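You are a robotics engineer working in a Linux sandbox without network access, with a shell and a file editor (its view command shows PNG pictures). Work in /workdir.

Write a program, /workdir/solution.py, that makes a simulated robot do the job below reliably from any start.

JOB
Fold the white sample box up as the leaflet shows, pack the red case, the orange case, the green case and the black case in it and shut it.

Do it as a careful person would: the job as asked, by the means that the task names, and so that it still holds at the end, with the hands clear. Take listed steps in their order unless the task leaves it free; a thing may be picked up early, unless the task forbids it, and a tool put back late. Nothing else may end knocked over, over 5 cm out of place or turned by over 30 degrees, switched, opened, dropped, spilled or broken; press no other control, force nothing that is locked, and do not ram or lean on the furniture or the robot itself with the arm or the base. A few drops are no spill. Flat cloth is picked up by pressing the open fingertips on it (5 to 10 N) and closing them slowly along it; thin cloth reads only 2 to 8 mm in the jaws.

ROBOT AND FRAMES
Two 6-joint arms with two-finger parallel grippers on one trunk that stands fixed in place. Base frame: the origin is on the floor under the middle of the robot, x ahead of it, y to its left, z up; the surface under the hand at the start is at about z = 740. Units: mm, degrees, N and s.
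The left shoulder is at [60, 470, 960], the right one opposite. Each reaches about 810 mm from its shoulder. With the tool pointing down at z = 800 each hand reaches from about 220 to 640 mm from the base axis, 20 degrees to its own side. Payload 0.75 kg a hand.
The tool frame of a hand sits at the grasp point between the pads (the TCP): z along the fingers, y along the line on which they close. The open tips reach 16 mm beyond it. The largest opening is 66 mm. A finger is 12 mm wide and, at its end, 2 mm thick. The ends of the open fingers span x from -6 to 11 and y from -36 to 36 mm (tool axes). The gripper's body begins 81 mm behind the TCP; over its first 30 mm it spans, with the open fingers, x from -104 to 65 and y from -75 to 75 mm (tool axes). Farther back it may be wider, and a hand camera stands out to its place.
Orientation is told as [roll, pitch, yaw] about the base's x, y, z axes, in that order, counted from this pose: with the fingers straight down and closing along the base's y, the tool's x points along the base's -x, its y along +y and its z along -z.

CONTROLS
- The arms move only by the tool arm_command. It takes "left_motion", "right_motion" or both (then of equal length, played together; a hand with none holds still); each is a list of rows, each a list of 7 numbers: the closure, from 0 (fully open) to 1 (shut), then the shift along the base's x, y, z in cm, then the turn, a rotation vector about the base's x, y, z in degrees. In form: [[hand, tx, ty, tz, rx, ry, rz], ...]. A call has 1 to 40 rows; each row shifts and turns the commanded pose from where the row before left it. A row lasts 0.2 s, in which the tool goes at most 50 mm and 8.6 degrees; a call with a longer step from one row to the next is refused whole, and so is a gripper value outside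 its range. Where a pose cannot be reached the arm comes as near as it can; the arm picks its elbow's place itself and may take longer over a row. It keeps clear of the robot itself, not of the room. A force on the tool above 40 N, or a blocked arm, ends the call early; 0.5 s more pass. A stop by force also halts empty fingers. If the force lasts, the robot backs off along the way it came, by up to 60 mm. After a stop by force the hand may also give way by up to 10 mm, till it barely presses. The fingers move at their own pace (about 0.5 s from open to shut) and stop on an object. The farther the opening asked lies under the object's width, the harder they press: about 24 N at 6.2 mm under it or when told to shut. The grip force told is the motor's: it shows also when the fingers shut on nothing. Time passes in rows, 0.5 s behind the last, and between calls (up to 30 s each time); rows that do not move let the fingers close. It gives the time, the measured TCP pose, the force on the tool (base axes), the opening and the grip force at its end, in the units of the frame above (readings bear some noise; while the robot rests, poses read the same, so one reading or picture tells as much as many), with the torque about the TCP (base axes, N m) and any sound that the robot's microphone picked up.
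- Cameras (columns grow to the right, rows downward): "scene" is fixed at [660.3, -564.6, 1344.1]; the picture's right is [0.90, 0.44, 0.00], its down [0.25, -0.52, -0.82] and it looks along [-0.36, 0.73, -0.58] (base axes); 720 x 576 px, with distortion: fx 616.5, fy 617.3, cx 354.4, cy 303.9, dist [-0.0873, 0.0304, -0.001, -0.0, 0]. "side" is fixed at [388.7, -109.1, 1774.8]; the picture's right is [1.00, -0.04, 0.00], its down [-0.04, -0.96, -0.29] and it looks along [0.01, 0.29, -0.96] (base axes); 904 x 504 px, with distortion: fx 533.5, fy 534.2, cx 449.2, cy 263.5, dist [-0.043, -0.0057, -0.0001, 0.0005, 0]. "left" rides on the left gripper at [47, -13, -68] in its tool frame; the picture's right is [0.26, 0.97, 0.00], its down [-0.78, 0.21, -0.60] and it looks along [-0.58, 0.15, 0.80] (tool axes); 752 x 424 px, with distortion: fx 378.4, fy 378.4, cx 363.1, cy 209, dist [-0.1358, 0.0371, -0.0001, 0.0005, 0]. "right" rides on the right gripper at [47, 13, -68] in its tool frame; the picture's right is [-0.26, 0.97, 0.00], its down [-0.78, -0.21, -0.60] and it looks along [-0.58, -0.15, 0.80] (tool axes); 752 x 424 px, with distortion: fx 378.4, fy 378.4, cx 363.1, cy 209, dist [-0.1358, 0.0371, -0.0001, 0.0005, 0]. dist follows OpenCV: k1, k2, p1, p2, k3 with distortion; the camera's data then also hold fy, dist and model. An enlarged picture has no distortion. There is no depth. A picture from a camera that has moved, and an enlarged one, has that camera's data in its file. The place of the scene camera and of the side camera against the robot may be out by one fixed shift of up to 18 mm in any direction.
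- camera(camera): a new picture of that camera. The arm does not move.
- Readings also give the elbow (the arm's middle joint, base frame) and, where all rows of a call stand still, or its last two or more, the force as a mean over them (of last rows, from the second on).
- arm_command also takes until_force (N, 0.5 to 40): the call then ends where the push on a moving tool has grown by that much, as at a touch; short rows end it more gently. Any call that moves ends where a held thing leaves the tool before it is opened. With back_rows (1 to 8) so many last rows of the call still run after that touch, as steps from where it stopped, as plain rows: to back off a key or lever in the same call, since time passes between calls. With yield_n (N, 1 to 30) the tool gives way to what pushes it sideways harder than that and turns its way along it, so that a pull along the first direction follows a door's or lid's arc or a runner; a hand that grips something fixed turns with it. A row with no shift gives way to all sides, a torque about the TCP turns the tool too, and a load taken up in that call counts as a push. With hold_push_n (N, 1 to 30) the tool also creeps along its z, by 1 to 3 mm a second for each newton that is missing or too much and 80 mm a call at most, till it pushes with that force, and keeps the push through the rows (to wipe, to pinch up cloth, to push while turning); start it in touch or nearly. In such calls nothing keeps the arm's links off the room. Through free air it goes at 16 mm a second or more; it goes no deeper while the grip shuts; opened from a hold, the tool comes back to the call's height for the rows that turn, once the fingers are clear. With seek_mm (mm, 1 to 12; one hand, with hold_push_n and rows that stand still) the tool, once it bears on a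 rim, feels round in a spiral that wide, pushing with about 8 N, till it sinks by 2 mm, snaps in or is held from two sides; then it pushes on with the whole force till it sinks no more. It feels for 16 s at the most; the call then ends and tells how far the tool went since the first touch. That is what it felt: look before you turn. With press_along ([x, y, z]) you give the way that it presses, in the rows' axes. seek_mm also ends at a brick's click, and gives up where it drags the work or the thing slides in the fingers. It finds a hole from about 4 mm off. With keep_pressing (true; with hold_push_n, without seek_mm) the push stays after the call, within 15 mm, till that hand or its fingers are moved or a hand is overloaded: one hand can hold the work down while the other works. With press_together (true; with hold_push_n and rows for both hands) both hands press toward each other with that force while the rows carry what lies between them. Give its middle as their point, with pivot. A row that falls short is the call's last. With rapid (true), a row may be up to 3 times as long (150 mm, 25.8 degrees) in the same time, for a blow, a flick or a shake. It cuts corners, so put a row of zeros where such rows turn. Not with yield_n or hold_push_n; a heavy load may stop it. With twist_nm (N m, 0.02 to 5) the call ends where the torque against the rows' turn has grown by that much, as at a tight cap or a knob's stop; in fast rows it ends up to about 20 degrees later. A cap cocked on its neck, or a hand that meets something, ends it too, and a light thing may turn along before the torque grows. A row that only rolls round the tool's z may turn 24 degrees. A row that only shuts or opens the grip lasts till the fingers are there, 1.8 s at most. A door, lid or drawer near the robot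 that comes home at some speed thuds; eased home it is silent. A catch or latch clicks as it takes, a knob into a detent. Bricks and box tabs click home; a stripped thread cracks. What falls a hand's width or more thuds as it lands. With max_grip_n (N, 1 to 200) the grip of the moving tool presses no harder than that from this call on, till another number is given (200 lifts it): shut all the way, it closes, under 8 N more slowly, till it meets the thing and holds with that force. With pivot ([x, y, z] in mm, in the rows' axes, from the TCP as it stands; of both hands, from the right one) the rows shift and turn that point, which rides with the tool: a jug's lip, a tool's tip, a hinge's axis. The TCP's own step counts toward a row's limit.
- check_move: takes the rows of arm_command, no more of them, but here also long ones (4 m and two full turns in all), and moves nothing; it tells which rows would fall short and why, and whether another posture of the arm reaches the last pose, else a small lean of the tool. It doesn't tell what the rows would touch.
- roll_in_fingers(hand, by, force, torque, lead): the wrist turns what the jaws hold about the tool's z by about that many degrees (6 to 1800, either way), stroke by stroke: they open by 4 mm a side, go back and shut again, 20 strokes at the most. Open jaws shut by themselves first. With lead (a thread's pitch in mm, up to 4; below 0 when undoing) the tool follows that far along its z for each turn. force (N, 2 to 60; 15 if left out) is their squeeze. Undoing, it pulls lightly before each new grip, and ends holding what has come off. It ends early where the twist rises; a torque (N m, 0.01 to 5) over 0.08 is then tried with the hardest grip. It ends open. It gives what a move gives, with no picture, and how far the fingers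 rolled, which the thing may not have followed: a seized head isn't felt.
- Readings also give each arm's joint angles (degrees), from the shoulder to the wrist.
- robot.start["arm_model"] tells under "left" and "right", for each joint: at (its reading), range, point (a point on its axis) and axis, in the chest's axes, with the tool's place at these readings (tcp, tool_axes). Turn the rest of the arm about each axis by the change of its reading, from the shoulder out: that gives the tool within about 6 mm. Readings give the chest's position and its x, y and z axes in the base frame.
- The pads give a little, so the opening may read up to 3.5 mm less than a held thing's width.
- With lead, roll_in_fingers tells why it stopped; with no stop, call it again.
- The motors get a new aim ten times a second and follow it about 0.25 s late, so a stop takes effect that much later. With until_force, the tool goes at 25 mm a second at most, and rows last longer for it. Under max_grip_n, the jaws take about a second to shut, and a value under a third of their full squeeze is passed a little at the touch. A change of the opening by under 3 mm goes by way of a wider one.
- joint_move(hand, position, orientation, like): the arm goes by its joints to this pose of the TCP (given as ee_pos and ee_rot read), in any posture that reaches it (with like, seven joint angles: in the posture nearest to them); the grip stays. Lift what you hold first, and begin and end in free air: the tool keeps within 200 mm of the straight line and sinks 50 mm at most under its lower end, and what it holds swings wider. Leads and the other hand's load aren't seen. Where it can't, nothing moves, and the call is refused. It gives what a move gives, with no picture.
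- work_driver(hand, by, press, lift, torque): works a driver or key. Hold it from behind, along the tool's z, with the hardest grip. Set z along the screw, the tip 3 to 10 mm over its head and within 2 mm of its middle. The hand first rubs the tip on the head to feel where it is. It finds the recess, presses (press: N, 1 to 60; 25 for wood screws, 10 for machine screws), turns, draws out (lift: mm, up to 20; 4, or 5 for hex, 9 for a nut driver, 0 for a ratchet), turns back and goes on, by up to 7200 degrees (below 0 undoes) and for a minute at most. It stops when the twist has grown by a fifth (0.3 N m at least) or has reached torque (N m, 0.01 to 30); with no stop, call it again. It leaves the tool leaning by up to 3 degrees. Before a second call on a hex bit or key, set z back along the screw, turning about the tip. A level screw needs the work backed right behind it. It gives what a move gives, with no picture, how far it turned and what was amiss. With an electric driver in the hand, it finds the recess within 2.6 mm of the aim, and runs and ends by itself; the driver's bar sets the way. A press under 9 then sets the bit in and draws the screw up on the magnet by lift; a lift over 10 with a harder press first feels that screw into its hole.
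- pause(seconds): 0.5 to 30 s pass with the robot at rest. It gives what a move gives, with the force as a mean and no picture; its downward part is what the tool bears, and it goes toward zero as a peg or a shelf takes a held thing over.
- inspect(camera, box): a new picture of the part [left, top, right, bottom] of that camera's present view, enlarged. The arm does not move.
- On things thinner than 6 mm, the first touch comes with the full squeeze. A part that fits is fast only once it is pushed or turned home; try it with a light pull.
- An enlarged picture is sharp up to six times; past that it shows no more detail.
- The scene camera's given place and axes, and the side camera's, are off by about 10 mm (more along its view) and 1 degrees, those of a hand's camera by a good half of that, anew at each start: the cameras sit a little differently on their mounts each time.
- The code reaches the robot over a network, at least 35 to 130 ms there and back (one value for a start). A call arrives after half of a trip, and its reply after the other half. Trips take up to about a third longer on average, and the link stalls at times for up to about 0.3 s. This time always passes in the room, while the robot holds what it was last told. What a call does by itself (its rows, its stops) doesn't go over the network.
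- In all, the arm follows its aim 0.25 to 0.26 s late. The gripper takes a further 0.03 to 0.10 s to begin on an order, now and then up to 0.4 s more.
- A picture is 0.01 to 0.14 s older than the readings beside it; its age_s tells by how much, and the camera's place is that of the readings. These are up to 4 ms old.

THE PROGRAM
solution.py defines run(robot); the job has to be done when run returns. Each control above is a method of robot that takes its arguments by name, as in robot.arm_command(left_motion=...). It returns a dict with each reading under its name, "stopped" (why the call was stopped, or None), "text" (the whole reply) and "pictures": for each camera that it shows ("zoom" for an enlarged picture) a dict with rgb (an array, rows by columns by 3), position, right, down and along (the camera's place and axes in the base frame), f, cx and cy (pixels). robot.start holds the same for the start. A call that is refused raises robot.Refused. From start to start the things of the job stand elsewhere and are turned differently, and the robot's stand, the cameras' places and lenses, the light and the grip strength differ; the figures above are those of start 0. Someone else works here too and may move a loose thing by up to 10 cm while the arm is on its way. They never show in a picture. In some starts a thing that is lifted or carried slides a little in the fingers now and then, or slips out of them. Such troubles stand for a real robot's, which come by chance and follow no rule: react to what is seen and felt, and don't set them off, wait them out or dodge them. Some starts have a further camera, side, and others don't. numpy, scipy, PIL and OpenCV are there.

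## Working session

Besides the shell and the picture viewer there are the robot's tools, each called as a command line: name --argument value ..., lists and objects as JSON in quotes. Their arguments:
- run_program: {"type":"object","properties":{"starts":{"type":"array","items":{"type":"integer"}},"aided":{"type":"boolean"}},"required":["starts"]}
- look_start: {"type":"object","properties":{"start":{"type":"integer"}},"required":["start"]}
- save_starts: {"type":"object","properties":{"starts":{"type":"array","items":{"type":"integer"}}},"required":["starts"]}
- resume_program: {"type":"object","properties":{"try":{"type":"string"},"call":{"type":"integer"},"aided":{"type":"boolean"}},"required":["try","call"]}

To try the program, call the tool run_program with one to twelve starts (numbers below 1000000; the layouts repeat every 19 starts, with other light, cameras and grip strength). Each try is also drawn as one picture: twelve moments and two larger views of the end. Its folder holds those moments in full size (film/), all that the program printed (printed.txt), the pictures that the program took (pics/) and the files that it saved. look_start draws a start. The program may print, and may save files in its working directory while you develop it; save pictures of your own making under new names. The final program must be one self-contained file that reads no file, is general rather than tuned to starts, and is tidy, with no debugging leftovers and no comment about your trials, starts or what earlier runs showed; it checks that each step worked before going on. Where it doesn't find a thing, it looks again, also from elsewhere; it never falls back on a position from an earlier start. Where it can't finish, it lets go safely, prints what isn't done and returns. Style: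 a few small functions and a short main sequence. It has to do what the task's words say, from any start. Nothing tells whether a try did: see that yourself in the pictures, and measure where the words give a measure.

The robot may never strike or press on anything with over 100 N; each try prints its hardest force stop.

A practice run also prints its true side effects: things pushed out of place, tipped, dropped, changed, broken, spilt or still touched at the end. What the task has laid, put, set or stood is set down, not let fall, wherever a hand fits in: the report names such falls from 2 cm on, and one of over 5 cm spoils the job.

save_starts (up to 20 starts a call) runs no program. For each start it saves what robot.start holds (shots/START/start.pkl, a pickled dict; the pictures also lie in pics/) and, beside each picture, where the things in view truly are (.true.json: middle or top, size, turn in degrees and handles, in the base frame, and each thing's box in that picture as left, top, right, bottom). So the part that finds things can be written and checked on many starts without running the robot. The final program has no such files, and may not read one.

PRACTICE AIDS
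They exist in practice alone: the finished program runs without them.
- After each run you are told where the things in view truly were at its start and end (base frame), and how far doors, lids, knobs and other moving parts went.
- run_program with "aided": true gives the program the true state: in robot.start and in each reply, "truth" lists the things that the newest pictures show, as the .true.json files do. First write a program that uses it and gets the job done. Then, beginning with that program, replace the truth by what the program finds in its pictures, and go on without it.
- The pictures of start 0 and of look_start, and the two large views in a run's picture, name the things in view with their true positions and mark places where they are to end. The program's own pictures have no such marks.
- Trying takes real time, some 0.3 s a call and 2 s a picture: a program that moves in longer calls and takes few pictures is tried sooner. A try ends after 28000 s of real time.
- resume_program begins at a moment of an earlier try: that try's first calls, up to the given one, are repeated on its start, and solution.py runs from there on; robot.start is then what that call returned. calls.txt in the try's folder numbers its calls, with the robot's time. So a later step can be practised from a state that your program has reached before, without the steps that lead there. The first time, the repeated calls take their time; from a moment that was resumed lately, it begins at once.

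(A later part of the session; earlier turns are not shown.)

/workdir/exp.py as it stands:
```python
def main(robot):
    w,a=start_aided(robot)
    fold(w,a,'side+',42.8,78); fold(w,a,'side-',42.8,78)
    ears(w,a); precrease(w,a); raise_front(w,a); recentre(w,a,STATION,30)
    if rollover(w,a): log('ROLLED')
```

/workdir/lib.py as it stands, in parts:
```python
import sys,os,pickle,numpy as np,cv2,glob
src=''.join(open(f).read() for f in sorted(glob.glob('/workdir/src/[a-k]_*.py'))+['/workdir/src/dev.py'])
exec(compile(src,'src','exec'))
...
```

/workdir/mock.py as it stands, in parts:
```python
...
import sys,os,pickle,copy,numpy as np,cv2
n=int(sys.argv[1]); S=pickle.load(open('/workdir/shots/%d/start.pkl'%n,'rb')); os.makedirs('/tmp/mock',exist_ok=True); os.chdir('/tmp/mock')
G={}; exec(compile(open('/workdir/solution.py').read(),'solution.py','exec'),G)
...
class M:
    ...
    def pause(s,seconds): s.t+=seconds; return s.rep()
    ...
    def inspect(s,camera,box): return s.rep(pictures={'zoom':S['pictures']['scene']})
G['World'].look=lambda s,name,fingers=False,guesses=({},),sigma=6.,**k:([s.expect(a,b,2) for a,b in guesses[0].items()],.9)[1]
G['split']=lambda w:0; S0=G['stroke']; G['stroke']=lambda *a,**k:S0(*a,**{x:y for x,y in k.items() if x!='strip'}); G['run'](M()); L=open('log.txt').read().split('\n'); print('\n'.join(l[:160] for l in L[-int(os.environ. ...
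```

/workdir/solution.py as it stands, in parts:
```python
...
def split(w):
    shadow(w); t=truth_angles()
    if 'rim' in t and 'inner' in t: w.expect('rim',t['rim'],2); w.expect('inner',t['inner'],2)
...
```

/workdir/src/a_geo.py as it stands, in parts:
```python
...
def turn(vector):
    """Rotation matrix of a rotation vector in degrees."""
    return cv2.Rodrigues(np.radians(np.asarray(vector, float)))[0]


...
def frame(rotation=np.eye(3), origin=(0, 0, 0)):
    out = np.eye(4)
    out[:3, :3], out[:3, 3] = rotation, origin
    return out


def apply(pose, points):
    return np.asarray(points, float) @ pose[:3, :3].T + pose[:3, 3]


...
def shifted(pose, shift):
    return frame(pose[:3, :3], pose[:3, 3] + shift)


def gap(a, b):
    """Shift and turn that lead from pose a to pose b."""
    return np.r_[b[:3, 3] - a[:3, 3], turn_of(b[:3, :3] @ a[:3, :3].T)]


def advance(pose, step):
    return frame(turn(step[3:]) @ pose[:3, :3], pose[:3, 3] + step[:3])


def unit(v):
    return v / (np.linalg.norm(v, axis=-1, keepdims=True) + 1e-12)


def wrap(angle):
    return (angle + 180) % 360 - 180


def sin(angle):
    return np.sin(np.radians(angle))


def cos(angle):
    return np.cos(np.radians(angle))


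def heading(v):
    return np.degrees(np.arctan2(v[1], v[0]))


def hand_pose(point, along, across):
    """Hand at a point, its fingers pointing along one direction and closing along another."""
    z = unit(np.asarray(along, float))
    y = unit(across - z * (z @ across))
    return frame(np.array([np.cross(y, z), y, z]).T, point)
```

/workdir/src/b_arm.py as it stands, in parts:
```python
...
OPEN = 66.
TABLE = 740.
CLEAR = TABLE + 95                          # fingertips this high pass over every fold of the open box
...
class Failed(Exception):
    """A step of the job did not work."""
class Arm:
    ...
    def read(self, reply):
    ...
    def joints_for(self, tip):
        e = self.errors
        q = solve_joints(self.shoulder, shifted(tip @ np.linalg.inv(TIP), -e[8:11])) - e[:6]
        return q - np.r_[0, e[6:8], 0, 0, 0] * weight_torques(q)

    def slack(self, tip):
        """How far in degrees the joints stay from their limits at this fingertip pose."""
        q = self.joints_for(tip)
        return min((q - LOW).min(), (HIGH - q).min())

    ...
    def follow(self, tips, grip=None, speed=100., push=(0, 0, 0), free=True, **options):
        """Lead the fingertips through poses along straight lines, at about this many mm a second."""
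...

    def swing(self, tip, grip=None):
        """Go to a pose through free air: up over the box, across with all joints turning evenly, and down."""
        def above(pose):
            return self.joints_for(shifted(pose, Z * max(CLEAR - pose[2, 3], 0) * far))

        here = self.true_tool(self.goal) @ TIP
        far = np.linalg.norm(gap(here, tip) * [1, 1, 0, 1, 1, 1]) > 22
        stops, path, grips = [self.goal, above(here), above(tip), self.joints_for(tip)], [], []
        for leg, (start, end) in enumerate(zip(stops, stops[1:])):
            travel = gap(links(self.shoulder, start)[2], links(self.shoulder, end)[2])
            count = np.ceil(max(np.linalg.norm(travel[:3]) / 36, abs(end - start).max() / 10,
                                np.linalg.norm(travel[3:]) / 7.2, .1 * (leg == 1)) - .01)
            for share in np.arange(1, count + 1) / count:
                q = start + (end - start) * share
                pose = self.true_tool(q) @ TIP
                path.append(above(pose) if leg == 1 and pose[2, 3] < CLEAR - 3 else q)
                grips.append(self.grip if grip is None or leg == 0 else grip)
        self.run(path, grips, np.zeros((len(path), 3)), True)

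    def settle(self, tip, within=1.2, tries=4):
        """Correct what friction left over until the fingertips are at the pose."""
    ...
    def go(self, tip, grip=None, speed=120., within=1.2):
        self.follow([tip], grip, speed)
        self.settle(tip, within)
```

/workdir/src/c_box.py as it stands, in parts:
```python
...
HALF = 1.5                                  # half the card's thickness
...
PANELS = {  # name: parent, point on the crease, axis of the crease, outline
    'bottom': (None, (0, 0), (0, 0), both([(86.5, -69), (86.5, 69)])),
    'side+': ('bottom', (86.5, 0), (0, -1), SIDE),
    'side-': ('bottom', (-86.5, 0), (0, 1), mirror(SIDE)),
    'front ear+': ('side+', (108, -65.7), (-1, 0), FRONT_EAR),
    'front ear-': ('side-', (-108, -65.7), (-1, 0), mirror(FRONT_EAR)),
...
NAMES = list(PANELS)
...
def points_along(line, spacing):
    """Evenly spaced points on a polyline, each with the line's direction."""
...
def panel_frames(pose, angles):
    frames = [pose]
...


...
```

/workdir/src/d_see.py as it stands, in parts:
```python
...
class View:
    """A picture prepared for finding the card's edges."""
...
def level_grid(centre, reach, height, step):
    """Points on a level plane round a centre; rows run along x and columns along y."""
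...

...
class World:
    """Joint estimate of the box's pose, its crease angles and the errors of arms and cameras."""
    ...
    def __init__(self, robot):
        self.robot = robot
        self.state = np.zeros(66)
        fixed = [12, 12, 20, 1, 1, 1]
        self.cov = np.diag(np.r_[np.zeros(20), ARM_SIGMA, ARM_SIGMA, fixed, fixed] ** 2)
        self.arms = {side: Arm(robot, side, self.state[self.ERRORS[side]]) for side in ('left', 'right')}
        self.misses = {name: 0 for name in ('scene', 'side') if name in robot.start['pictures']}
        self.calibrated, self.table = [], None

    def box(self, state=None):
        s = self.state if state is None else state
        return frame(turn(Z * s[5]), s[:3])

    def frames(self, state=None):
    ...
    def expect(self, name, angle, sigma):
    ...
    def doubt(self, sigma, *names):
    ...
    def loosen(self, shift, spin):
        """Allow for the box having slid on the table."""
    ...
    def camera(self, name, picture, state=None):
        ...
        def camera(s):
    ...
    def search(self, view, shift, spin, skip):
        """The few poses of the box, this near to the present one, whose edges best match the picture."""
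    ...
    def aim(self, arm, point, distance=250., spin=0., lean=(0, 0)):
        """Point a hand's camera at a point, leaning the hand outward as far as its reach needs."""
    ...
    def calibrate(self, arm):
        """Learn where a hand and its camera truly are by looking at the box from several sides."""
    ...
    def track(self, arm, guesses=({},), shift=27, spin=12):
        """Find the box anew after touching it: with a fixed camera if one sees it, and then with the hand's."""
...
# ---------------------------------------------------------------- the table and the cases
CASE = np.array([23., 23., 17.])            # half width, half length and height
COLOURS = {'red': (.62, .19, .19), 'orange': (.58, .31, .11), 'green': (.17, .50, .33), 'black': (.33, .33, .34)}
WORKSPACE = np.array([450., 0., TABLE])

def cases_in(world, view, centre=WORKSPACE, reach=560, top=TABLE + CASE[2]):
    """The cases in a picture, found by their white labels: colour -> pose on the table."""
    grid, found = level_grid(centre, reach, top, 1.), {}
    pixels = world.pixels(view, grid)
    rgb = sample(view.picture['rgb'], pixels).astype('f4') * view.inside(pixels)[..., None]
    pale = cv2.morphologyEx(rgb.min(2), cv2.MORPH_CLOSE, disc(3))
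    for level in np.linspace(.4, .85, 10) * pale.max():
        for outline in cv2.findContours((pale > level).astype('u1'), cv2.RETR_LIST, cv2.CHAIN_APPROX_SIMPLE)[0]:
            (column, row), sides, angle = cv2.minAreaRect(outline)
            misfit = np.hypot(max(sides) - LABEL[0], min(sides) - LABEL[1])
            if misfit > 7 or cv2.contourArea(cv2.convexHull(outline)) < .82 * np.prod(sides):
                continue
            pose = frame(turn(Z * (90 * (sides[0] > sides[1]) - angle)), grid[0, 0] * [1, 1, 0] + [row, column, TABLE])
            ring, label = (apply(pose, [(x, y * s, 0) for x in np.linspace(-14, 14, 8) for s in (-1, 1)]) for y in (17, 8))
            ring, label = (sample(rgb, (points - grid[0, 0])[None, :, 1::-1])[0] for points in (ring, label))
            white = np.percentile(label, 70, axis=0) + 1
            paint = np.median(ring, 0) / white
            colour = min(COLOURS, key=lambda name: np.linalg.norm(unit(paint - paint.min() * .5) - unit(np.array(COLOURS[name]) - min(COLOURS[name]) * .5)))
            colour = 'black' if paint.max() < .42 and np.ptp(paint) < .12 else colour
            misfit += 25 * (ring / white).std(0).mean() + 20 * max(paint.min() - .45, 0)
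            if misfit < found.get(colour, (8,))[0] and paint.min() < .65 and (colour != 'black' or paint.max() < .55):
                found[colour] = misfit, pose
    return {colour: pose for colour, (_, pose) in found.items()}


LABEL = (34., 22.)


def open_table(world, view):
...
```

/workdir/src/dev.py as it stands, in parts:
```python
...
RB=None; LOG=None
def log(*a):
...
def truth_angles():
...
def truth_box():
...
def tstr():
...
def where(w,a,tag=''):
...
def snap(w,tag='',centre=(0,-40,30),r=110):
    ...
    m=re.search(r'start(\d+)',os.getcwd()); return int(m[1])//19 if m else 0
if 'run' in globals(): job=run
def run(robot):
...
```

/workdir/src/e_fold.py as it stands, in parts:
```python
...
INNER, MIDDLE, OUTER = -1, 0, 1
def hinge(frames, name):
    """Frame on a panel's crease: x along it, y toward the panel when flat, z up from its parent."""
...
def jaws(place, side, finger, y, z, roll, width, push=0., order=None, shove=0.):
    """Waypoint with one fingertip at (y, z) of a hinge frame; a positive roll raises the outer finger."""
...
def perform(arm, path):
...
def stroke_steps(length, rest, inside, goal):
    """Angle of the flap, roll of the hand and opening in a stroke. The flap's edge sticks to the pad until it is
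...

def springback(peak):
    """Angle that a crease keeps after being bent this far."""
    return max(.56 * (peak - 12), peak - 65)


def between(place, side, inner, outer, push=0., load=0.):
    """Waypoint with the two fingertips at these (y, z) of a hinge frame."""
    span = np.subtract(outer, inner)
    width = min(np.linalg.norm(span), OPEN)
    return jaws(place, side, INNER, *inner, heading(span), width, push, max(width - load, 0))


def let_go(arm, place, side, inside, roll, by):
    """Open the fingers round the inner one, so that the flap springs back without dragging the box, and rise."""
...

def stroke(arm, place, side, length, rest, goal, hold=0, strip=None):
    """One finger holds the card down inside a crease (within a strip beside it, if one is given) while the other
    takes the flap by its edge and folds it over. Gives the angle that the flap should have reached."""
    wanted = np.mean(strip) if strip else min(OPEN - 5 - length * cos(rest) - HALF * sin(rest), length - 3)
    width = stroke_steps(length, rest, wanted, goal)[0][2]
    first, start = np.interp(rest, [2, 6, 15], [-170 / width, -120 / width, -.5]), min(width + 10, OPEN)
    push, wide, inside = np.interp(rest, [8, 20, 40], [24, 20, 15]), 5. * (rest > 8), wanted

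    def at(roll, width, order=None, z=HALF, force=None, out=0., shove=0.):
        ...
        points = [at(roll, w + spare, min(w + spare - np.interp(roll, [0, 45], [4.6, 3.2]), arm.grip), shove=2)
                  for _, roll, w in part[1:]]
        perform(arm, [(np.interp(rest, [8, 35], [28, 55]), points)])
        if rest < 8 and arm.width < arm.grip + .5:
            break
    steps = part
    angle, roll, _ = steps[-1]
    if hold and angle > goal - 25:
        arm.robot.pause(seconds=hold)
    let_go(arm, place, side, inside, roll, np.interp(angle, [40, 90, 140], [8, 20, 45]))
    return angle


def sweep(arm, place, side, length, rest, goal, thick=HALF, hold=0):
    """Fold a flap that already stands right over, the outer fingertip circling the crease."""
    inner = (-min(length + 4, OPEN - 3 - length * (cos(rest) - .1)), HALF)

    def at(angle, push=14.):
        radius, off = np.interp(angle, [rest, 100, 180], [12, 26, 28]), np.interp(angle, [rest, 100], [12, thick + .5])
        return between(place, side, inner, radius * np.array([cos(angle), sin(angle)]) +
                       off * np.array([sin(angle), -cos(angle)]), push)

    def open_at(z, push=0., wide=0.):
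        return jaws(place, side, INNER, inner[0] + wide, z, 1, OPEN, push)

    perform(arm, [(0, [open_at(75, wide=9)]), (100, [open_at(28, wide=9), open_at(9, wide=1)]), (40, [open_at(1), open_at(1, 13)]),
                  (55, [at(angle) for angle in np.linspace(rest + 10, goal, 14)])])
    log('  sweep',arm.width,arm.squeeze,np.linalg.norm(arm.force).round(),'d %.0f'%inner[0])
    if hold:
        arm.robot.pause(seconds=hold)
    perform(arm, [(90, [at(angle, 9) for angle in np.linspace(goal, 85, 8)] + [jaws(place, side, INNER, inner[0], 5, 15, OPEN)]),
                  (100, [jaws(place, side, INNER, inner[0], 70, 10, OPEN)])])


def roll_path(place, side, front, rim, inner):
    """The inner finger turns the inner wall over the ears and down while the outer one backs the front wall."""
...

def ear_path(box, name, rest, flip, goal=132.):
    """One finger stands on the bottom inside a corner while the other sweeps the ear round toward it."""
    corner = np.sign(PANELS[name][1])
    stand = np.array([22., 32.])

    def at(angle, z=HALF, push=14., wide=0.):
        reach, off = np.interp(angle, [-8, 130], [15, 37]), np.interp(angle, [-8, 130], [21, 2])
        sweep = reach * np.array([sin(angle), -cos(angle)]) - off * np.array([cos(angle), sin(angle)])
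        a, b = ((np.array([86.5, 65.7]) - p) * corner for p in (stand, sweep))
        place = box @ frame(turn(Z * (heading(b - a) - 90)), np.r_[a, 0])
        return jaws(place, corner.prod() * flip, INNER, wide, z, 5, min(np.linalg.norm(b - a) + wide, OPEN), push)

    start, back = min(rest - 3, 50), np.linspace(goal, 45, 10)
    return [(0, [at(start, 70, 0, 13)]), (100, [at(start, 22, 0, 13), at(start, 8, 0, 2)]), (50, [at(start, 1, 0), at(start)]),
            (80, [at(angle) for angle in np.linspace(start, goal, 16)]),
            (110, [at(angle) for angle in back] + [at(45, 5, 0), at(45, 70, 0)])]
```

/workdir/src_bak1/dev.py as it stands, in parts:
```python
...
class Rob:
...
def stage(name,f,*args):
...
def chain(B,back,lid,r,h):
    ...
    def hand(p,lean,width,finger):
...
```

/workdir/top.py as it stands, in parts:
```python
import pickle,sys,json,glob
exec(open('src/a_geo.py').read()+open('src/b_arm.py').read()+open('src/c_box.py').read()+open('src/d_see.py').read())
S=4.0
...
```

View /workdir/v/m.png

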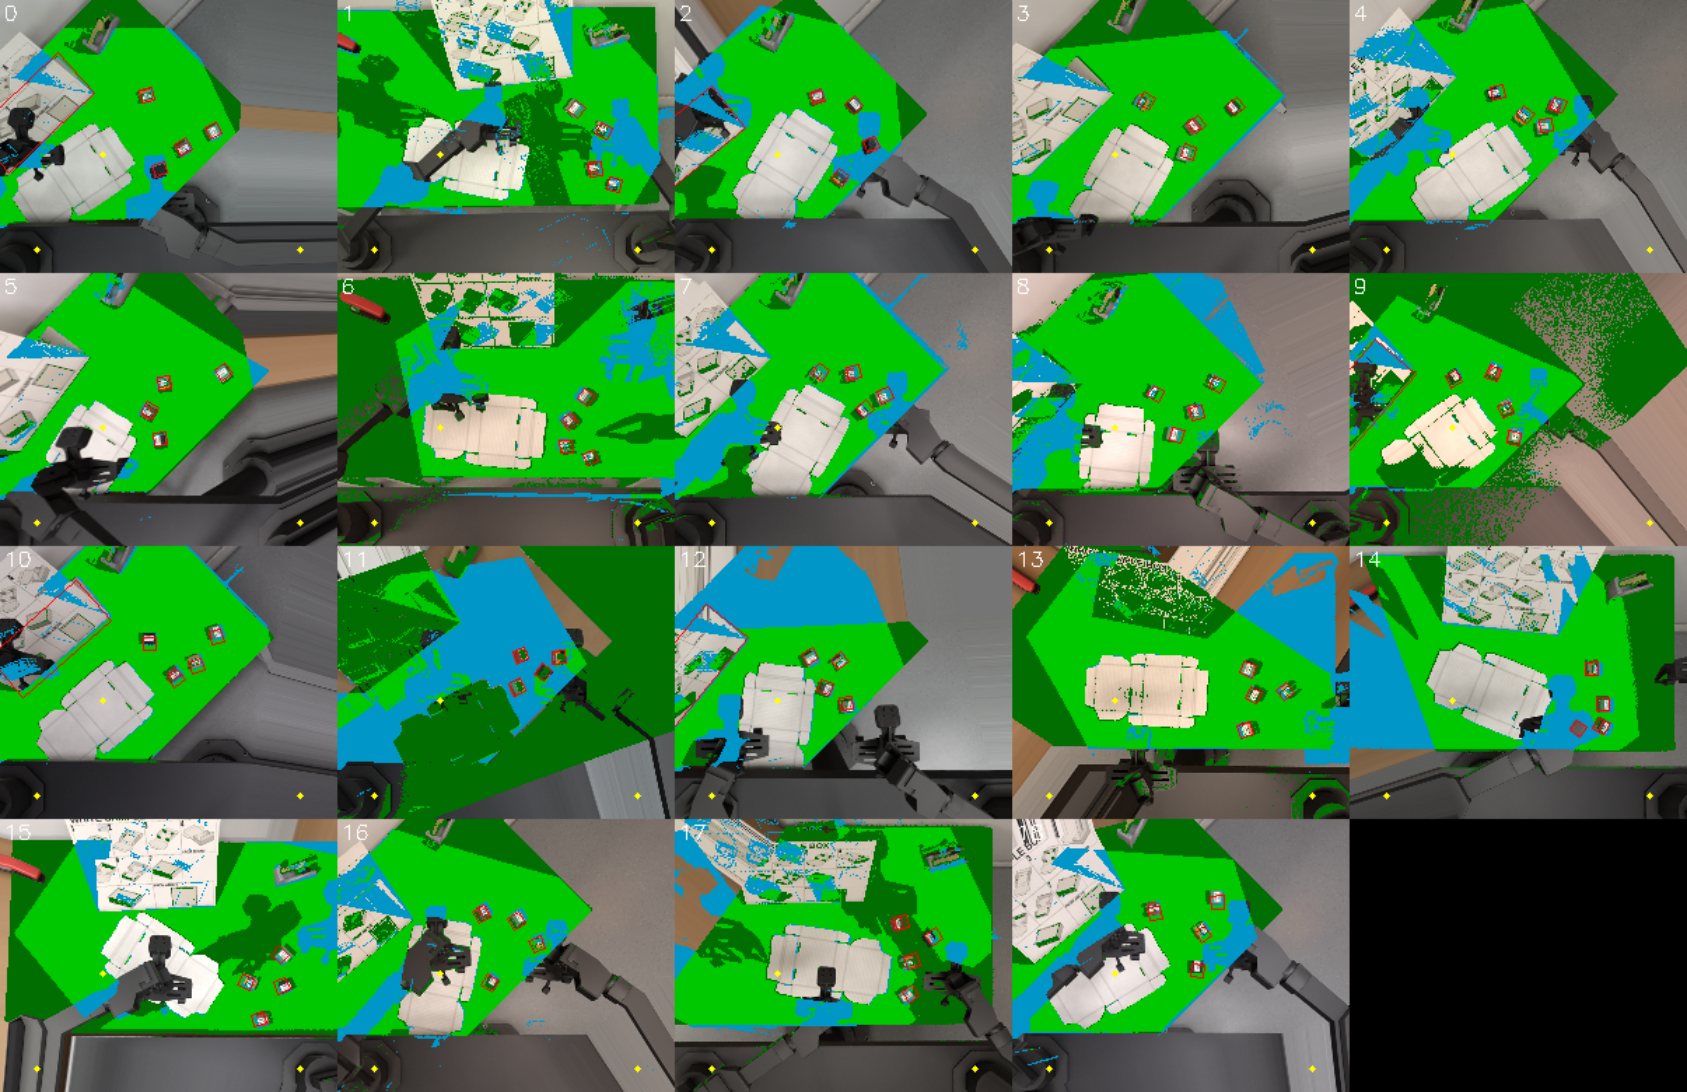

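```bash
cd /workdir && cp -r src src_bak2 && python3 - <<'E'
import re
p='src/d_see.py'; s=open(p).read()
s=s[:s.index("\n\nLABEL = (34., 22.)")]
s=s.replace("CASE = np.array([23., 23., 17.])            # half width, half length and height\n","CASE, LABEL = (46., 17.), (34., 22.)        # a case's width and height, and its label's sides\n").replace("top=TABLE + CASE[2]","top=TABLE + CASE[1]")
s=s.replace("self.calibrated, self.table = [], None","self.calibrated, self.cases, self.table, self.station = [], {}, None, None")
open(p,'w').write(s+"\n\n")
p='src/b_arm.py'; s=open(p).read()
s=s.replace("def swing(self, tip, grip=None):","def swing(self, tip, grip=None, clear=CLEAR):").replace("Z * max(CLEAR - pose[2, 3], 0) * far))","Z * max(clear - pose[2, 3], 0) * far))").replace("pose[2, 3] < CLEAR - 3 else q","pose[2, 3] < clear - 3 else q")
s=s.rstrip('\n')+'''

    def retreat(self):
        """Open the fingers where they are and rise."""
        self.follow([self.tip], min(self.width + 16, OPEN), free=False)
        self.follow([shifted(self.tip, Z * max(CLEAR - self.tip[2, 3], 5))], free=False)

    def park(self):
        outward = turn(Z * heading([260, -50 * self.sign]))
        self.swing(hand_pose((320, 420 * self.sign, 950), -Z, outward @ Y), OPEN)


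'''
open(p,'w').write(s)
p='src/e_fold.py'; s=open(p).read()
a=s.index("def stroke(arm"); b=s.index("def sweep(arm")
s=s[:a]+'''def inner_finger(arm, place):
    """Where the inner fingertip stands in a hinge frame."""
    tip = np.linalg.inv(place) @ arm.tip
    return tip[:3, 3] - tip[:3, 1] * np.sign(tip[1, 1]) * arm.width / 2


def bite(angle, roll, flat):
    """How far under the flap's width the opening must be asked to bend it without lifting the hand."""
    if flat:
        return np.interp(roll, [0, 45], [4.6, 3.2])
    return max(np.interp(angle - roll, [8, 20, 45], [4, 2.4, 1.6]), np.interp(angle, [90, 105], [0, 3.2]))


def stroke(arm, place, side, length, rest, goal, hold=0, strip=None, overhang=0.):
    """One finger holds the card down inside a crease (within a strip beside it, if one is given) while the other
    takes the flap by its edge and folds it over."""
    flat, reach = rest < 8, length * cos(rest) + HALF * sin(rest)
    wanted = strip[1] if strip else min(OPEN - 5 - reach - overhang / 2, length - 3)
    width = stroke_steps(length, rest, wanted, goal)[0][2]
    first, start = np.interp(rest, [2, 6, 15], [-170 / width, -120 / width, -.5]), min(width + 10 + overhang, OPEN)
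    push, wide, inside = np.interp(rest, [8, 20, 40], [22, 18, 15]), 5. * (not flat) + overhang, wanted

    def at(roll, width, order=None, z=HALF, force=None, out=0., shove=0.):
        return jaws(place, side, INNER, out - inside, z, roll, width, push if force is None else force, order, shove)

    def rebase(most):
        return place @ frame(origin=Z * np.clip(inner_finger(arm, place)[2] - HALF, -most, most))

    perform(arm, [(0, [at(first, OPEN, z=65, force=0, out=wide)]),
                  (100, [at(first, OPEN, z=28, force=0, out=wide), at(first, start, z=9, force=0)])])
    arm.settle(at(first, start, z=9)[0], 1.2 if strip else 3., 2 if strip else 1)
    for attempt in range(4):
        perform(arm, [(50, [at(first, start, z=1, force=0), at(first, start, force=15)])])
        log('  land', inner_finger(arm, place), 'in %.1f' % inside, arm.force.round())  #D
        place = rebase(3)
        if rest >= 42:
            break
        under = bite(rest, 0, flat)
        for _ in range(4):
            order = (arm.width if arm.squeeze > 2 else min(width + 1.5 * (not flat), arm.grip + under - 3.5)) - under
            perform(arm, [(90, [at(first, order + under, order)])])
            if arm.squeeze > 2 * under:
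                break
        held = inner_finger(arm, place)[1]
        inside -= np.clip(width - arm.width + .5, -3 - 3 * bool(strip), 6)
        place = place @ frame(origin=Y * (held + inside))
        log('  held %.1f inside %.1f w %.1f sq %.0f' % (held, inside, arm.width, arm.squeeze))  #D
        if not strip or strip[0] < inside < strip[1]:
            break
        perform(arm, [(90, [at(first, start, force=4), at(first, start, z=8, force=0)])])
        inside = wanted - 1
        perform(arm, [(60, [at(first, start, z=8, force=0)])])
        if attempt == 3:
            return arm.retreat()
    steps = stroke_steps(length, rest, inside, goal)
    spare = arm.width - steps[0][2] if rest < 42 else 0
    for part in (steps[:5], steps[4:8], steps[7:]) if rest < 30 else [steps]:
        spare = arm.width - part[0][2] if flat else spare
        points = [at(roll, w + spare, min(w + spare - bite(angle, roll, flat), arm.grip), shove=2) for angle, roll, w in part[1:]]
        perform(arm, [(np.interp(rest, [8, 35], [28, 55]), points)])
        angle, roll, _ = part[-1]
        log('  part %.0f' % angle, inner_finger(arm, place), 'w %.1f/%.1f sq %.0f' % (arm.width, part[-1][2], arm.squeeze))  #D
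        if flat and arm.width < arm.grip + .5:
            break
    if hold and angle > goal - 25:
        arm.robot.pause(seconds=hold)
    let_go(arm, place, side, inside, roll, np.interp(angle, [40, 90, 140], [8, 20, 45]))


'''+s[b:]
s=s.replace("    log('  sweep',arm.width,arm.squeeze,np.linalg.norm(arm.force).round(),'d %.0f'%inner[0])\n","    log('  sweep', inner_finger(arm, place), arm.width, arm.squeeze, 'd %.0f' % inner[0])  #D\n")
s=s.replace("goal=132.","goal=126.")
a=s.index("def springback"); b=s.index("def between"); s=s[:a]+s[b:]
open(p,'w').write(s.rstrip('\n')+'\n\n\n')
E
cat > src/f_steps.py <<'E'
# ---------------------------------------------------------------- the tray
STATION = np.array([400., 235.])            # where the left hand folds best; the right one's place is its mirror image
FOLDS = {  # length of the flap, angle at which it should stay, angle to which it is bent for that
    'side': (42.8, 78, 146), 'inner': (40.4, 80, 154), 'front': (50.8, 48, 103), 'wing': (34.6, 85, 160), 'flap': (35.5, 91, 168)}
RIM_STRIP = (.6, 4.4)                       # where a finger must stand so that only the inner wall's crease bends


def outlooks(world):
    """Pictures of the table: from the fixed cameras with the arms out of the way, then from the hands."""
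    for arm in world.arms.values():
        arm.park()
    yield from map(world.view, world.misses)
    for arm in world.arms.values():
        for x, y in ((420, 200), (420, 0), (560, 100)):
            world.aim(arm, np.array([x, y * arm.sign, TABLE]), 380)
            yield world.view(arm.side)
        arm.park()


def find_blank(world):
    first = [View(name, world.robot.start['pictures'][name]) for name in world.misses]
    for view in itertools.chain(first, outlooks(world)):
        for y in (150, -150):
            world.place(430, y, 0)
            if world.look(view, shift=260, spin=180):
                return
    raise Failed('the flat box was not found')


def outline(points):
    return cv2.convexHull(np.array(points, 'f4')[:, :2].copy())


def depth_in(hull, point):
    return cv2.pointPolygonTest(hull, (float(point[0]), float(point[1])), True)


def survey(world):
    """Find the box and the cases, and choose the hand that folds and a clear place for that."""
    find_blank(world)
    arm = min(world.arms.values(), key=lambda arm: np.linalg.norm(world.state[:3] - arm.shoulder))
    world.other(arm).park()
    world.calibrate(arm)
    arm.park()
    for view in map(world.view, world.misses):
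        world.look(view, shift=27, spin=6)
        world.cases.update(cases_in(world, view))
    cases = [case[:3, 3] for case in world.cases.values()]
    world.table, blank = outline([*world.corners(), *cases]), outline(world.corners() - world.state[:3])

    def cost(shift):
        spot = np.r_[(STATION + shift) * [1, arm.sign], 0]
        return np.linalg.norm(shift) + 2 * sum(max(depth_in(blank, case - spot) + 65, 0) for case in cases)

    world.station = (STATION + min(itertools.product(range(-20, 11, 10), range(-20, 61, 10)), key=cost)) * [1, arm.sign]
    log('station', world.station, {c: p[:2, 3] for c, p in world.cases.items()})  #D
    return arm


def attempt(move, arm, *details):
    """Make a move on the box; if the arm is stopped, let go and rise."""
    try:
        return move(arm, *details)
    except Failed as failure:
        log('FAIL', failure)  #D
        arm.retreat()


def handier(arm, poses_for):
    """Which of the two ways round suits the wrist better for these fingertip poses."""
    return max((1, -1), key=lambda side: min(map(arm.slack, poses_for(side))) - .1 * abs(arm.joints_for(poses_for(side)[0])[5]))


def drag(arm, start, end):
    """Slide the empty box over the table with the fingertips pressed on its bottom."""
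    def at(point, z, push=0., pull=0.):
        pose, width, force = jaws(frame(turn(Z * heading(start - arm.shoulder)), point), 1, MIDDLE, 0, z, 0, 30, push)
        return pose, width, force + pull * unit(end - start)

    perform(arm, [(0, [at(start, 70)]), (100, [at(start, 9)]), (50, [at(start, 1), at(start, HALF, 13)]),
                  (80, [at(start + (end - start) * share, HALF, 13, 5) for share in (.1, 1)] + [at(end, HALF, 13)]),
                  (100, [at(end, 4), at(end, 70)])])


def recentre(world, arm, within=30):
    for _ in range(3):
        start = world.state[:3].copy()
        if np.linalg.norm(world.station - start[:2]) < within:
            return
        attempt(drag, arm, start, np.r_[world.station, start[2]])
        world.place(*world.station, world.state[5])
        world.track(arm)
        within = 40


def angles_of(name, most=108):
    return [{name: angle} for angle in range(-6, most, 3)]


def fold(world, arm, name, slide=True):
    """Work a flap over, stroke by stroke, until it stays up."""
    length, wanted, peak = FOLDS[name.strip('+-')]
    for count in range(12):
        rest = world.angle(name)
        if rest > wanted - 2 * max(count - 5 - 2 * (name == 'inner'), 0):
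            return
        if slide:
            recentre(world, arm)
        place = hinge(world.frames(), name)
        side = handier(arm, lambda side: [jaws(place, side, MIDDLE, 0, 10, roll, 30)[0] for roll in (0, 45)])
        log('fold', name, '%.0f' % rest)  #D
        if name == 'front':
            overhang = max(43.5 * cos(rest + world.angle('rim') + world.angle('inner')), 0)
            attempt(stroke, arm, place, side, length, max(rest, 8.1), peak, 12, None, overhang)
            world.doubt(5, 'rim', 'inner')
        elif rest > 58 and peak > 146:
            attempt(sweep, arm, place, side, length, rest, peak, 10)
        else:
            attempt(stroke, arm, place, side, length, rest, 146, 10 * (peak <= 146), RIM_STRIP if name == 'inner' and rest < 24 else None)
        if name == 'inner':
            world.doubt(6, 'rim')
        world.track(arm, angles_of(name))
    raise Failed(f'the {name} fold does not stay up')


def fold_ear(world, arm, name):
    for _ in range(4):
        recentre(world, arm)
        paths = {side: ear_path(world.box(), name, world.angle(name), side) for side in (1, -1)}
        log('ear', name)  #D
        attempt(perform, arm, paths[handier(arm, lambda side: [point[0] for _, stage in paths[side] for point in stage[:1]])])
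        world.doubt(6, PANELS[name][0])
        world.track(arm, angles_of(name), 36, 25)
        if world.angle(name) > 55:
            return
    raise Failed(f'the {name} does not stay in')


def roll(arm, place, angles):
    side = handier(arm, lambda side: [jaws(place, side, MIDDLE, 0, 40, 0, 30)[0]])
    path = roll_path(place, side, *angles)
    perform(arm, [(0, path[:1]), (100, path[1:2])])
    arm.settle(path[1][0], 1.5, 2)
    for i, j in ((2, 5), (5, 7), (7, 9), (9, 11), (11, 14), (14, 15), (15, 16)):
        perform(arm, [(30, path[i:j])])
        SNAP(arm, 'p%d' % j)  #D
    arm.retreat()
    SNAP(arm, 'r')  #D


def lock_front(world, arm):
    """Raise the front wall and roll the inner wall down over the ears until its tabs hold."""
    sprung = [{'front': front, 'rim': rim, 'inner': 83} for rim in (0, 20, 40) for front in range(30, 80, 3)]
    for _ in range(4):
        if world.angle('rim') + world.angle('inner') < 74:
            fold(world, arm, 'inner')
        fold(world, arm, 'front')
        recentre(world, arm)
        attempt(roll, arm, hinge(world.frames(), 'front'), [world.angle(name) for name in ('front', 'rim', 'inner')])
        world.doubt(8, 'side+', 'side-')
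        world.doubt(12, 'front ear+', 'front ear-')
        world.track(arm, sprung + [{'front': 90, 'rim': 90, 'inner': 90}])
        if world.angle('front') > 82 and world.angle('rim') + world.angle('inner') > 160:
            return
    raise Failed('the front wall does not lock')


def fold_tray(world, arm):
    for name in ('side+', 'side-'):
        fold(world, arm, name)
    for name in ('front ear+', 'back ear+', 'back ear-', 'front ear-'):
        fold_ear(world, arm, name)
    fold(world, arm, 'inner')
    lock_front(world, arm)


E
cat > src/g_pack.py <<'E'
# ---------------------------------------------------------------- packing
SLOTS = [(-34, -24), (34, -24), (-34, 32), (34, 32)]        # places of the cases on the box's bottom
RELEASE = 53.                                               # opening that frees a case and fits between the walls


def hold_on_case(tilt, yaw):
    """Fingertip pose on a case's sides, in the case's frame."""
    ahead = turn(Z * yaw) @ X
    return hand_pose(ahead * 7 * np.tan(np.radians(tilt)) + Z * (3 + 5 * abs(sin(tilt))),
                     ahead * sin(tilt) - Z * cos(tilt), np.cross(Z, ahead))


HOLDS = [hold_on_case(tilt, yaw + skew) for tilt, skew in
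         sorted(itertools.product(range(-10, 51, 5), (0, 12, -12, 24, -24)), key=lambda way: abs(way[0]) + 2.5 * abs(way[1]))
         for yaw in (0, 90, 180, 270)]


def obstacles(world, colour):
    """Points on whatever of the box stands up, and on the other cases."""
    square = np.array([(1, 1), (1, -1), (-1, -1), (-1, 1)]) * CASE[0] / 2
    shapes = [(pose, corners) for pose, (*_, corners) in zip(world.frames(), PANELS.values())] + \
        [(shifted(case, Z * CASE[1]), square) for name, case in world.cases.items() if name != colour]
    points = np.concatenate([apply(pose, np.array(points_along([*corners, corners[0]], 7))[:, :3] * [1, 1, 0])
                             for pose, corners in shapes])
    return points[points[:, 2] > TABLE + 9]


def fits(arm, tip, width, points):
    """Whether the hand reaches this pose from above and keeps off these points."""
    if min(arm.slack(tip), arm.slack(shifted(tip, Z * 60))) < 2:
        return False
    x, y, z = apply(np.linalg.inv(tip), np.concatenate([points, points - Z * 20, points - Z * 40])).T
    outside = [z, x - np.interp(-z, [0, 60, 97], [5, 17, 65]), -x - np.interp(-z, [0, 60, 97], [5, 28, 104]),
               abs(y) - np.interp(-z, [0, 97], [width / 2 + 1, width / 2 + 46])]
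    return np.max(outside, 0).min() > 1.5


def relay_spots(world, packer, colour):
    """Clear places on the table from which the packing hand takes a case well, the handiest first."""
    box, case = outline(world.corners()), world.cases[colour][:3, 3]
    others = [pose[:3, 3] for name, pose in world.cases.items() if name != colour]
    spots = [spot for spot in level_grid(WORKSPACE, 180, TABLE, 20.).reshape(-1, 3)
             if spot[0] > 330 and depth_in(world.table, spot) > -10 and depth_in(box, spot) < -45
             and all(np.linalg.norm(spot - other) > 85 for other in others)
             and np.linalg.norm(spot - packer.shoulder) < np.linalg.norm(case - packer.shoulder) - 25]
    spots.sort(key=lambda spot: max(np.linalg.norm(spot - packer.shoulder), 600) + .1 * np.linalg.norm(spot - case))
    return [frame(turn(Z * heading(spot - packer.shoulder)), spot) for spot in spots]


def plan_carry(world, packer, colour, slot):
    """A hand, its hold on a case and where it sets the case down: in the box, or else nearer to the packing hand."""
    case, points = world.cases[colour], obstacles(world, colour)
    holds = {arm: list(itertools.islice((hold for hold in HOLDS if fits(arm, case @ hold, OPEN, points)), 14))
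             for arm in world.arms.values()}
    ways = [(packer, hold, slot) for hold in holds[packer] if -hold[2, 2] > cos(27)]
    ways += [(arm, hold, spot) for spot in relay_spots(world, packer, colour)[:40]
             for arm in sorted(holds, key=lambda arm: np.linalg.norm(case[:3, 3] - arm.shoulder)) for hold in holds[arm][:6]]
    for arm, hold, place in ways:
        targets = [place @ frame(turn(Z * yaw)) for yaw in (0, 90, 180, 270)]
        for target in sorted(targets, key=lambda target: abs(arm.joints_for(target @ hold)[5])):
            if fits(arm, target @ hold, RELEASE, points):
                return arm, hold, target
    raise Failed(f'no hand can take the {colour} case')


def take(arm, world, colour, hold):
    """Look closely at a case from just short of it and grip it. Tells whether it is held."""
    case, short = world.cases.pop(colour), frame(origin=-Z * 70)
    arm.swing(case @ hold @ short, OPEN)
    seen = cases_in(world, world.view(arm.side), case[:3, 3], 90, case[2, 3] + CASE[1]).get(colour)
    log('close look', colour, None if seen is None else gap(case, seen))  #D
    if seen is None:
        return False
    shift, spin = (seen - case)[:3, 3] * [1, 1, 0], wrap(4 * gap(case, seen)[5]) / 4
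    case = frame(turn(Z * spin) @ case[:3, :3], case[:3, 3] + shift)
    if np.linalg.norm(shift) > 20 or abs(spin) > 12:
        world.cases[colour] = case
        return False
    arm.go(case @ hold @ frame(origin=-Z * 30), within=2)
    arm.follow([case @ hold], speed=60)
    arm.settle(case @ hold, 2, 1)
    arm.follow([arm.tip], 37)
    log('  grip', arm.width, arm.squeeze)  #D
    return holding(arm)


def holding(arm):
    return 41 < arm.width < 62 and arm.squeeze > 8


def put(arm, pose):
    """Carry a case low over the walls and set it down. Tells whether it stayed in the hand till then."""
    arm.swing(shifted(pose, Z * 55), clear=TABLE + 66)
    if not holding(arm):
        return False
    arm.follow([shifted(pose, Z * 22)])
    arm.settle(shifted(pose, Z * 22), 1.5, 2)
    arm.follow([shifted(pose, -Z)], speed=50, free=False)
    log('  put', arm.width, arm.squeeze, gap(pose, arm.tip)[:3])  #D
    kept = holding(arm)
    arm.follow([shifted(pose, -Z)], max(RELEASE, arm.width + 6), free=False)
    arm.follow([shifted(pose, Z * 70)], free=False)
    return kept


def in_box(world, case):
    return (abs(apply(np.linalg.inv(world.box()), case[:3, 3])[:2]) < (80, 62)).all()


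def note_cases(world, view, *where):
    for colour, case in cases_in(world, view, *where).items():
        world.cases[colour] = shifted(case, Z * 2 * HALF * in_box(world, case))


def seek(world, packer, colour):
    """Look for a case in the box, and then all over the table."""
    world.other(packer).park()
    world.track(packer)
    world.aim(packer, world.state[:3], 260)
    note_cases(world, world.view(packer.side), world.state[:3], 240)
    views = outlooks(world)
    while colour not in world.cases:
        view = next(views, None)
        if view is None:
            raise Failed(f'the {colour} case was not found')
        note_cases(world, view)


def pack_case(world, packer, colour):
    for _ in range(9):
        if colour not in world.cases:
            seek(world, packer, colour)
        if in_box(world, world.cases[colour]):
            return
        slots = [world.box() @ frame(origin=(*slot, HALF)) for slot in SLOTS]
        slot = max(slots, key=lambda slot: min(50, *(np.linalg.norm((slot - case)[:2, 3]) for case in world.cases.values())))
        arm, hold, target = plan_carry(world, packer, colour, slot)
        log('carry', colour, arm.side, world.cases[colour][:2, 3], 'tilt %.0f' % np.degrees(np.arccos(-hold[2, 2])), target[:2, 3])  #D
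        world.other(arm).park()
        if arm not in world.calibrated:
            world.calibrate(arm)
        if not (attempt(take, arm, world, colour, hold) and attempt(put, arm, target @ hold)):
            arm.retreat()
        elif not in_box(world, target):
            world.cases[colour] = target
    raise Failed(f'the {colour} case is not packed')


E
cat > src/h_lid.py <<'E'
# ---------------------------------------------------------------- the lid
def slide_tray(arm, start, end):
    """Pinch a side wall and slide the box to another pose."""
    grips = [hand_pose((86.5 * x, 5, 22), (0, -sin(tilt), -cos(tilt)), X * side)
             for tilt in (0, 10, -10, 20, -20, 30, -30) for x in (1, -1) for side in (1, -1)]
    stages = [advance(start, gap(start, end) * share) for share in (0, .5, 1)]
    grip = max(grips, key=lambda grip: min(6, *(arm.slack(pose @ grip) for pose in stages)) -
               .1 * max(np.ptp([arm.joints_for(pose @ grip)[5] for pose in stages]) - 150, 0))
    arm.swing(shifted(start @ grip, Z * 45), 30)
    arm.follow([start @ grip])
    arm.follow([start @ grip], 0)
    arm.follow([pose @ grip for pose in stages[1:]], speed=110, free=False)
    arm.follow([arm.tip], 26, free=False)
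    arm.follow([shifted(arm.tip, Z * 60)], free=False)


def centre_tray(world, arm, closer):
    """Bring the box between the arms, its lid toward the closing hand."""
    goal = frame(turn(Z * (90 - 70 * closer.sign)), (490, 40 * closer.sign, world.state[2]))
    for _ in range(3):
        left = gap(world.box(), goal)
        if np.linalg.norm(left[:2]) < 30 and abs(left[5]) < 14:
            return
        attempt(slide_tray, arm, world.box(), goal)
        world.place(*goal[:2, 3], heading(goal[:, 0]))
        world.track(arm)


def lid_frame(box, back, lid):
    angles = [{'back': back, 'lid': lid}.get(name, 0) for name in NAMES[1:]]
    return panel_frames(box, angles)[NAMES.index('lid')]


def anchor(arm, box):
    """Hold the box down with the fingertips on the near end of its front wall."""
    near = np.sign(apply(np.linalg.inv(box), arm.shoulder)[0])
    poses = {side: box @ hand_pose((64 * near, -65.7, 48), (-near, 0, -1), Y * side) for side in (1, -1)}
    pose = poses[handier(arm, lambda side: [poses[side]])]
    arm.swing(shifted(pose, Z * 40), 6)
    arm.go(shifted(pose, Z * 9), within=2)
    arm.follow([pose, pose], speed=40, push=[0 * Z, -11 * Z])


def lift_lid(arm, box):
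    """Pinch a wing and raise the lid, so that it stays clear of the table."""
    def poses(x, side):
        grip = hand_pose((81.8 * x, 190, 15), (0, -sin(33), -cos(33)), X * side)
        return [lid_frame(box, .75 * angle, .25 * angle) @ grip @ frame(turn(Y * side * angle * .15)) for angle in range(0, 71, 10)]

    path = max((poses(x, side) for x in (1, -1) for side in (1, -1)),
               key=lambda path: min(8, *map(arm.slack, path)) - .02 * abs(arm.joints_for(path[0])[5]))
    arm.swing(shifted(path[0], Z * 45), 24)
    arm.follow(path[:1])
    arm.follow(path[:1], 0)
    arm.follow(path[1:], speed=90, free=False)
    SNAP(arm, 'lift')  #D
    arm.follow(path[-1:], 20, free=False)
    arm.follow([path[-1] @ frame(origin=-Z * 45)], free=False)


def shut_path(arm, box):
    """One finger gets under the raised lid and leads it over and down: the way there, over, and home."""
    near = np.sign(apply(np.linalg.inv(box), arm.shoulder)[0])

    def at(side, back, lid, reach, lean, off=0., push=0.):
        point = apply(lid_frame(np.eye(4), back, lid), (0, 112.1 + reach, -HALF - off))
        return jaws(box @ frame(origin=X * -15 * near), side, OUTER, *point[1:], -lean, OPEN, push)

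    side = handier(arm, lambda side: [at(side, 20, 5, 120, 45)[0], at(side, 90, 90, 95, 30)[0]])
    there = [at(side, 25, 0, 165, 45, 5), at(side, 6, 0, 150, 45), at(side, 8, 0, 112, 45)]
    over = [at(side, back, lid, reach, 45) for back, lid, reach in
            ((18, 6, 108), (30, 15, 104), (45, 25, 100), (60, 35, 100), (72, 45, 100), (80, 55, 100), (83, 65, 100))]
    home = [at(side, 82, 75, 100, 40), at(side, 82, 85, 100, 35), at(side, 85, 90, 100, 32), at(side, 90, 90, 100, 30),
            at(side, 90, 90, 102, 30, push=12)]
    return there, over, home


def shut(arm, world, helper):
    box = world.box()
    anchor(helper, box)
    SNAP(helper, 'anchor')  #D
    lift_lid(arm, box)
    there, over, home = shut_path(arm, box)
    arm.swing(there[0][0], OPEN, TABLE + 170)
    SNAP(arm, 'there')  #D
    perform(arm, [(90, there[1:] + over[:2])])
    SNAP(arm, 'o2')  #D
    perform(arm, [(90, over[2:5])])
    SNAP(arm, 'o5')  #D
    perform(arm, [(90, over[5:])])
    SNAP(arm, 'o7')  #D
    helper.follow([helper.tip @ frame(origin=-Z * 10), helper.tip @ frame(origin=-Z * 70)], free=False)
    helper.park()
    for k, point in enumerate(home):
        perform(arm, [(40, [point])])
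        SNAP(arm, 'h%d' % k)  #D
    arm.robot.pause(seconds=4)
    arm.follow([shifted(arm.tip, Z * 90)], free=False)
    SNAP(arm, 'up')  #D


def close_lid(world, packer):
    closer = world.arms['left' if cos(world.state[5]) > 0 else 'right']
    helper = world.other(closer)
    world.other(packer).park()
    centre_tray(world, packer, closer)
    for arm in (helper, closer):
        if arm not in world.calibrated:
            world.other(arm).park()
            world.calibrate(arm)
    helper.park()
    for name in ('wing+', 'wing-', 'flap'):
        centre_tray(world, closer, closer)
        fold(world, closer, name, slide=False)
    centre_tray(world, closer, closer)
    shut(closer, world, helper)
    closer.park()
    SNAP(closer, 'end')  #D


def run(robot):
    world = World(robot)
    WORLD(world)  #D
    arm = survey(world)
    fold_tray(world, arm)
    for colour in COLOURS:
        pack_case(world, arm, colour)
    close_lid(world, arm)


E
sed -i '1s/^import re/import itertools\nimport re/' src/a_geo.py
python3 - <<'E'
p='/workdir/src/d_see.py'; s=open(p).read()
s=s.replace("    def box(self, state=None):","    def other(self, arm):\n        return self.arms['right' if arm.side == 'left' else 'left']\n\n    def box(self, state=None):")
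open(p,'w').write(s)
p='/workdir/src/e_fold.py'; s=open(p).read()
s=s.replace("def sweep(arm, place, side, length, rest, goal, thick=HALF, hold=0):","def sweep(arm, place, side, length, rest, goal, hold):").replace("[12, thick + .5]","[12, 2]").replace("    if hold:\n        arm.robot.pause(seconds=hold)\n    perform(arm, [(90, [at(angle, 9)","    arm.robot.pause(seconds=hold)\n    perform(arm, [(90, [at(angle, 9)")
open(p,'w').write(s)
p='/workdir/src/b_arm.py'; s=open(p).read()
s=s.replace("""        outward = turn(Z * heading([260, -50 * self.sign]))
        self.swing(hand_pose((320, 420 * self.sign, 950), -Z, outward @ Y), OPEN)
""","""        pose = hand_pose((320, 420 * self.sign, 950), -Z, Y)
        if np.linalg.norm(gap(self.tip, pose)) > 30:
            self.swing(pose, OPEN)
""")
open(p,'w').write(s)
p='/workdir/src/dev.py'; s=open(p).read()
s=s.replace("if 'run' in globals(): job=run","""def WORLD(w):
    global W
    W=w
def SNAP(a,tag):
    where(W,a,tag); lid=not(tag[0] in 'pr'); snap(W,tag,(0,50,50) if lid else (0,-50,30),170 if lid else 110)
_track=World.track
def cheat_track(w,arm,guesses=({},),shift=27,spin=12):
    try: _track(w,arm,guesses,shift,spin); lost=False
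    except Failed:
        if not RB.start.get('truth'): raise
        lost=True
    if not RB.start.get('truth'): return
    t=truth_angles(); b=truth_box()
    def wrong(): return [k for k in t if abs(t[k]-w.angle(k))>(9 if k not in('rim','inner') and 'ear' not in k else 16)]
    if lost or wrong() or not b or np.linalg.norm(b['centre'][:2]-w.state[:2])>14:
        RB.camera(camera='scene'); t=t|truth_angles(); b=truth_box() or b; log('CHEAT','lost'*lost,wrong(),tstr())
        if lost or np.linalg.norm(b['centre'][:2]-w.state[:2])>14: w.place(*b['centre'][:2],b['yaw'])
        for k in (t if lost else wrong()): w.expect(k,t[k],2)
        w.loosen(3,1.5); w.aim(arm,w.state[:3],250); w.look(w.view(arm.side),widest=20)
World.track=cheat_track
if 'run' in globals(): job=run""")
open(p,'w').write(s)
E
: > exp.py; sh build.sh
python3 - <<'E'
s=open('/workdir/mock.py').read()
s=s[:s.index("G['World'].look=")]+'''W=G['World']; look0=W.look; cases0=G['cases_in']; cnt={}
def look(s,view,guesses=({},),shift=0,spin=0,widest=14):
    if shift>200: return look0(s,view,guesses,shift,spin,widest)
    g=guesses[0]
    if len(g)==3: g=guesses[-1]; [s.expect(k,90,1) for k in ('side+','side-','front ear+','front ear-')]
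    elif g: k=list(g)[0]; a=s.angle(k); g={k:69 if 'ear' in k else min([x for x in (25,37,67,86,95) if x>a]+[95]) if k!='front' else a+25}
    for a,b in g.items(): s.expect(a,b,2)
    return True
W.look=look; W.track=G['_track']; TR={}
def cases(w,view,centre=None,reach=560,top=0):
    if not TR: TR.update(cases0(w,G['View']('scene',S['pictures']['scene']))|cases0(w,G['View']('side',S['pictures']['side'])))
    return dict(TR)
G['cases_in']=cases; put0=G['put']; take0=G['take']; CUR=[]
def take(arm,w,c,hold): CUR[:]=c,hold; return take0(arm,w,c,hold)
def put(arm,pose): TR[CUR[0]]=pose@np.linalg.inv(CUR[1]); return put0(arm,pose)
G['take'],G['put']=take,put; G['holding']=lambda a:True; G['RIM_STRIP']=None; G['snap']=lambda *a:0; G['DEBUG']=lambda *a:0
G['run'](M()); L=open('log.txt').read().split('\\n'); import re; print('\\n'.join(l[:300] for l in L if re.search(os.environ.get('G','ERR|FAIL|END|carry'),l)))
'''
s=s.replace("os.makedirs('/tmp/mock',exist_ok=True); os.chdir('/tmp/mock')","os.makedirs('/tmp/mock%d'%n,exist_ok=True); os.chdir('/tmp/mock%d'%n)")
open('/workdir/mock.py','w').write(s)
E
time python3 mock.py 0
```

```text
[206 411s] carry red left [426.  -49.2] tilt 15 [395.8 205.9]
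[224 429s] carry orange left [612.6  80.3] tilt 50 [510. 140.]
[241 448s] carry orange left [510. 140.] tilt 0 [451.6 244.7]
[259 466s] carry green right [ 484.5 -156.5] tilt 5 [430.   0.]
[287 503s] carry green left [430.   0.] tilt 5 [363.8 251.9]
[305 530s] carry black left [345.   24.2] tilt 0 [419.7 290.7]
[467 826s] ERR   File "solution.py", line 258, in follow     self.run(path, grips, pushes, free and not np.any(pushes), **options)     ~~~~~~~~^^^^^^^^^^^^^^^^^^^^^^^^^^^^^^^^^^^^^^^^^^^^^^^^^^^^^^^^^^^^^   File "solution.py", line 262, in run     raise Failed(f'the {self.side} arm cannot reach that
real	0m25.531s
user	0m22.342s
sys	0m2.398s
```

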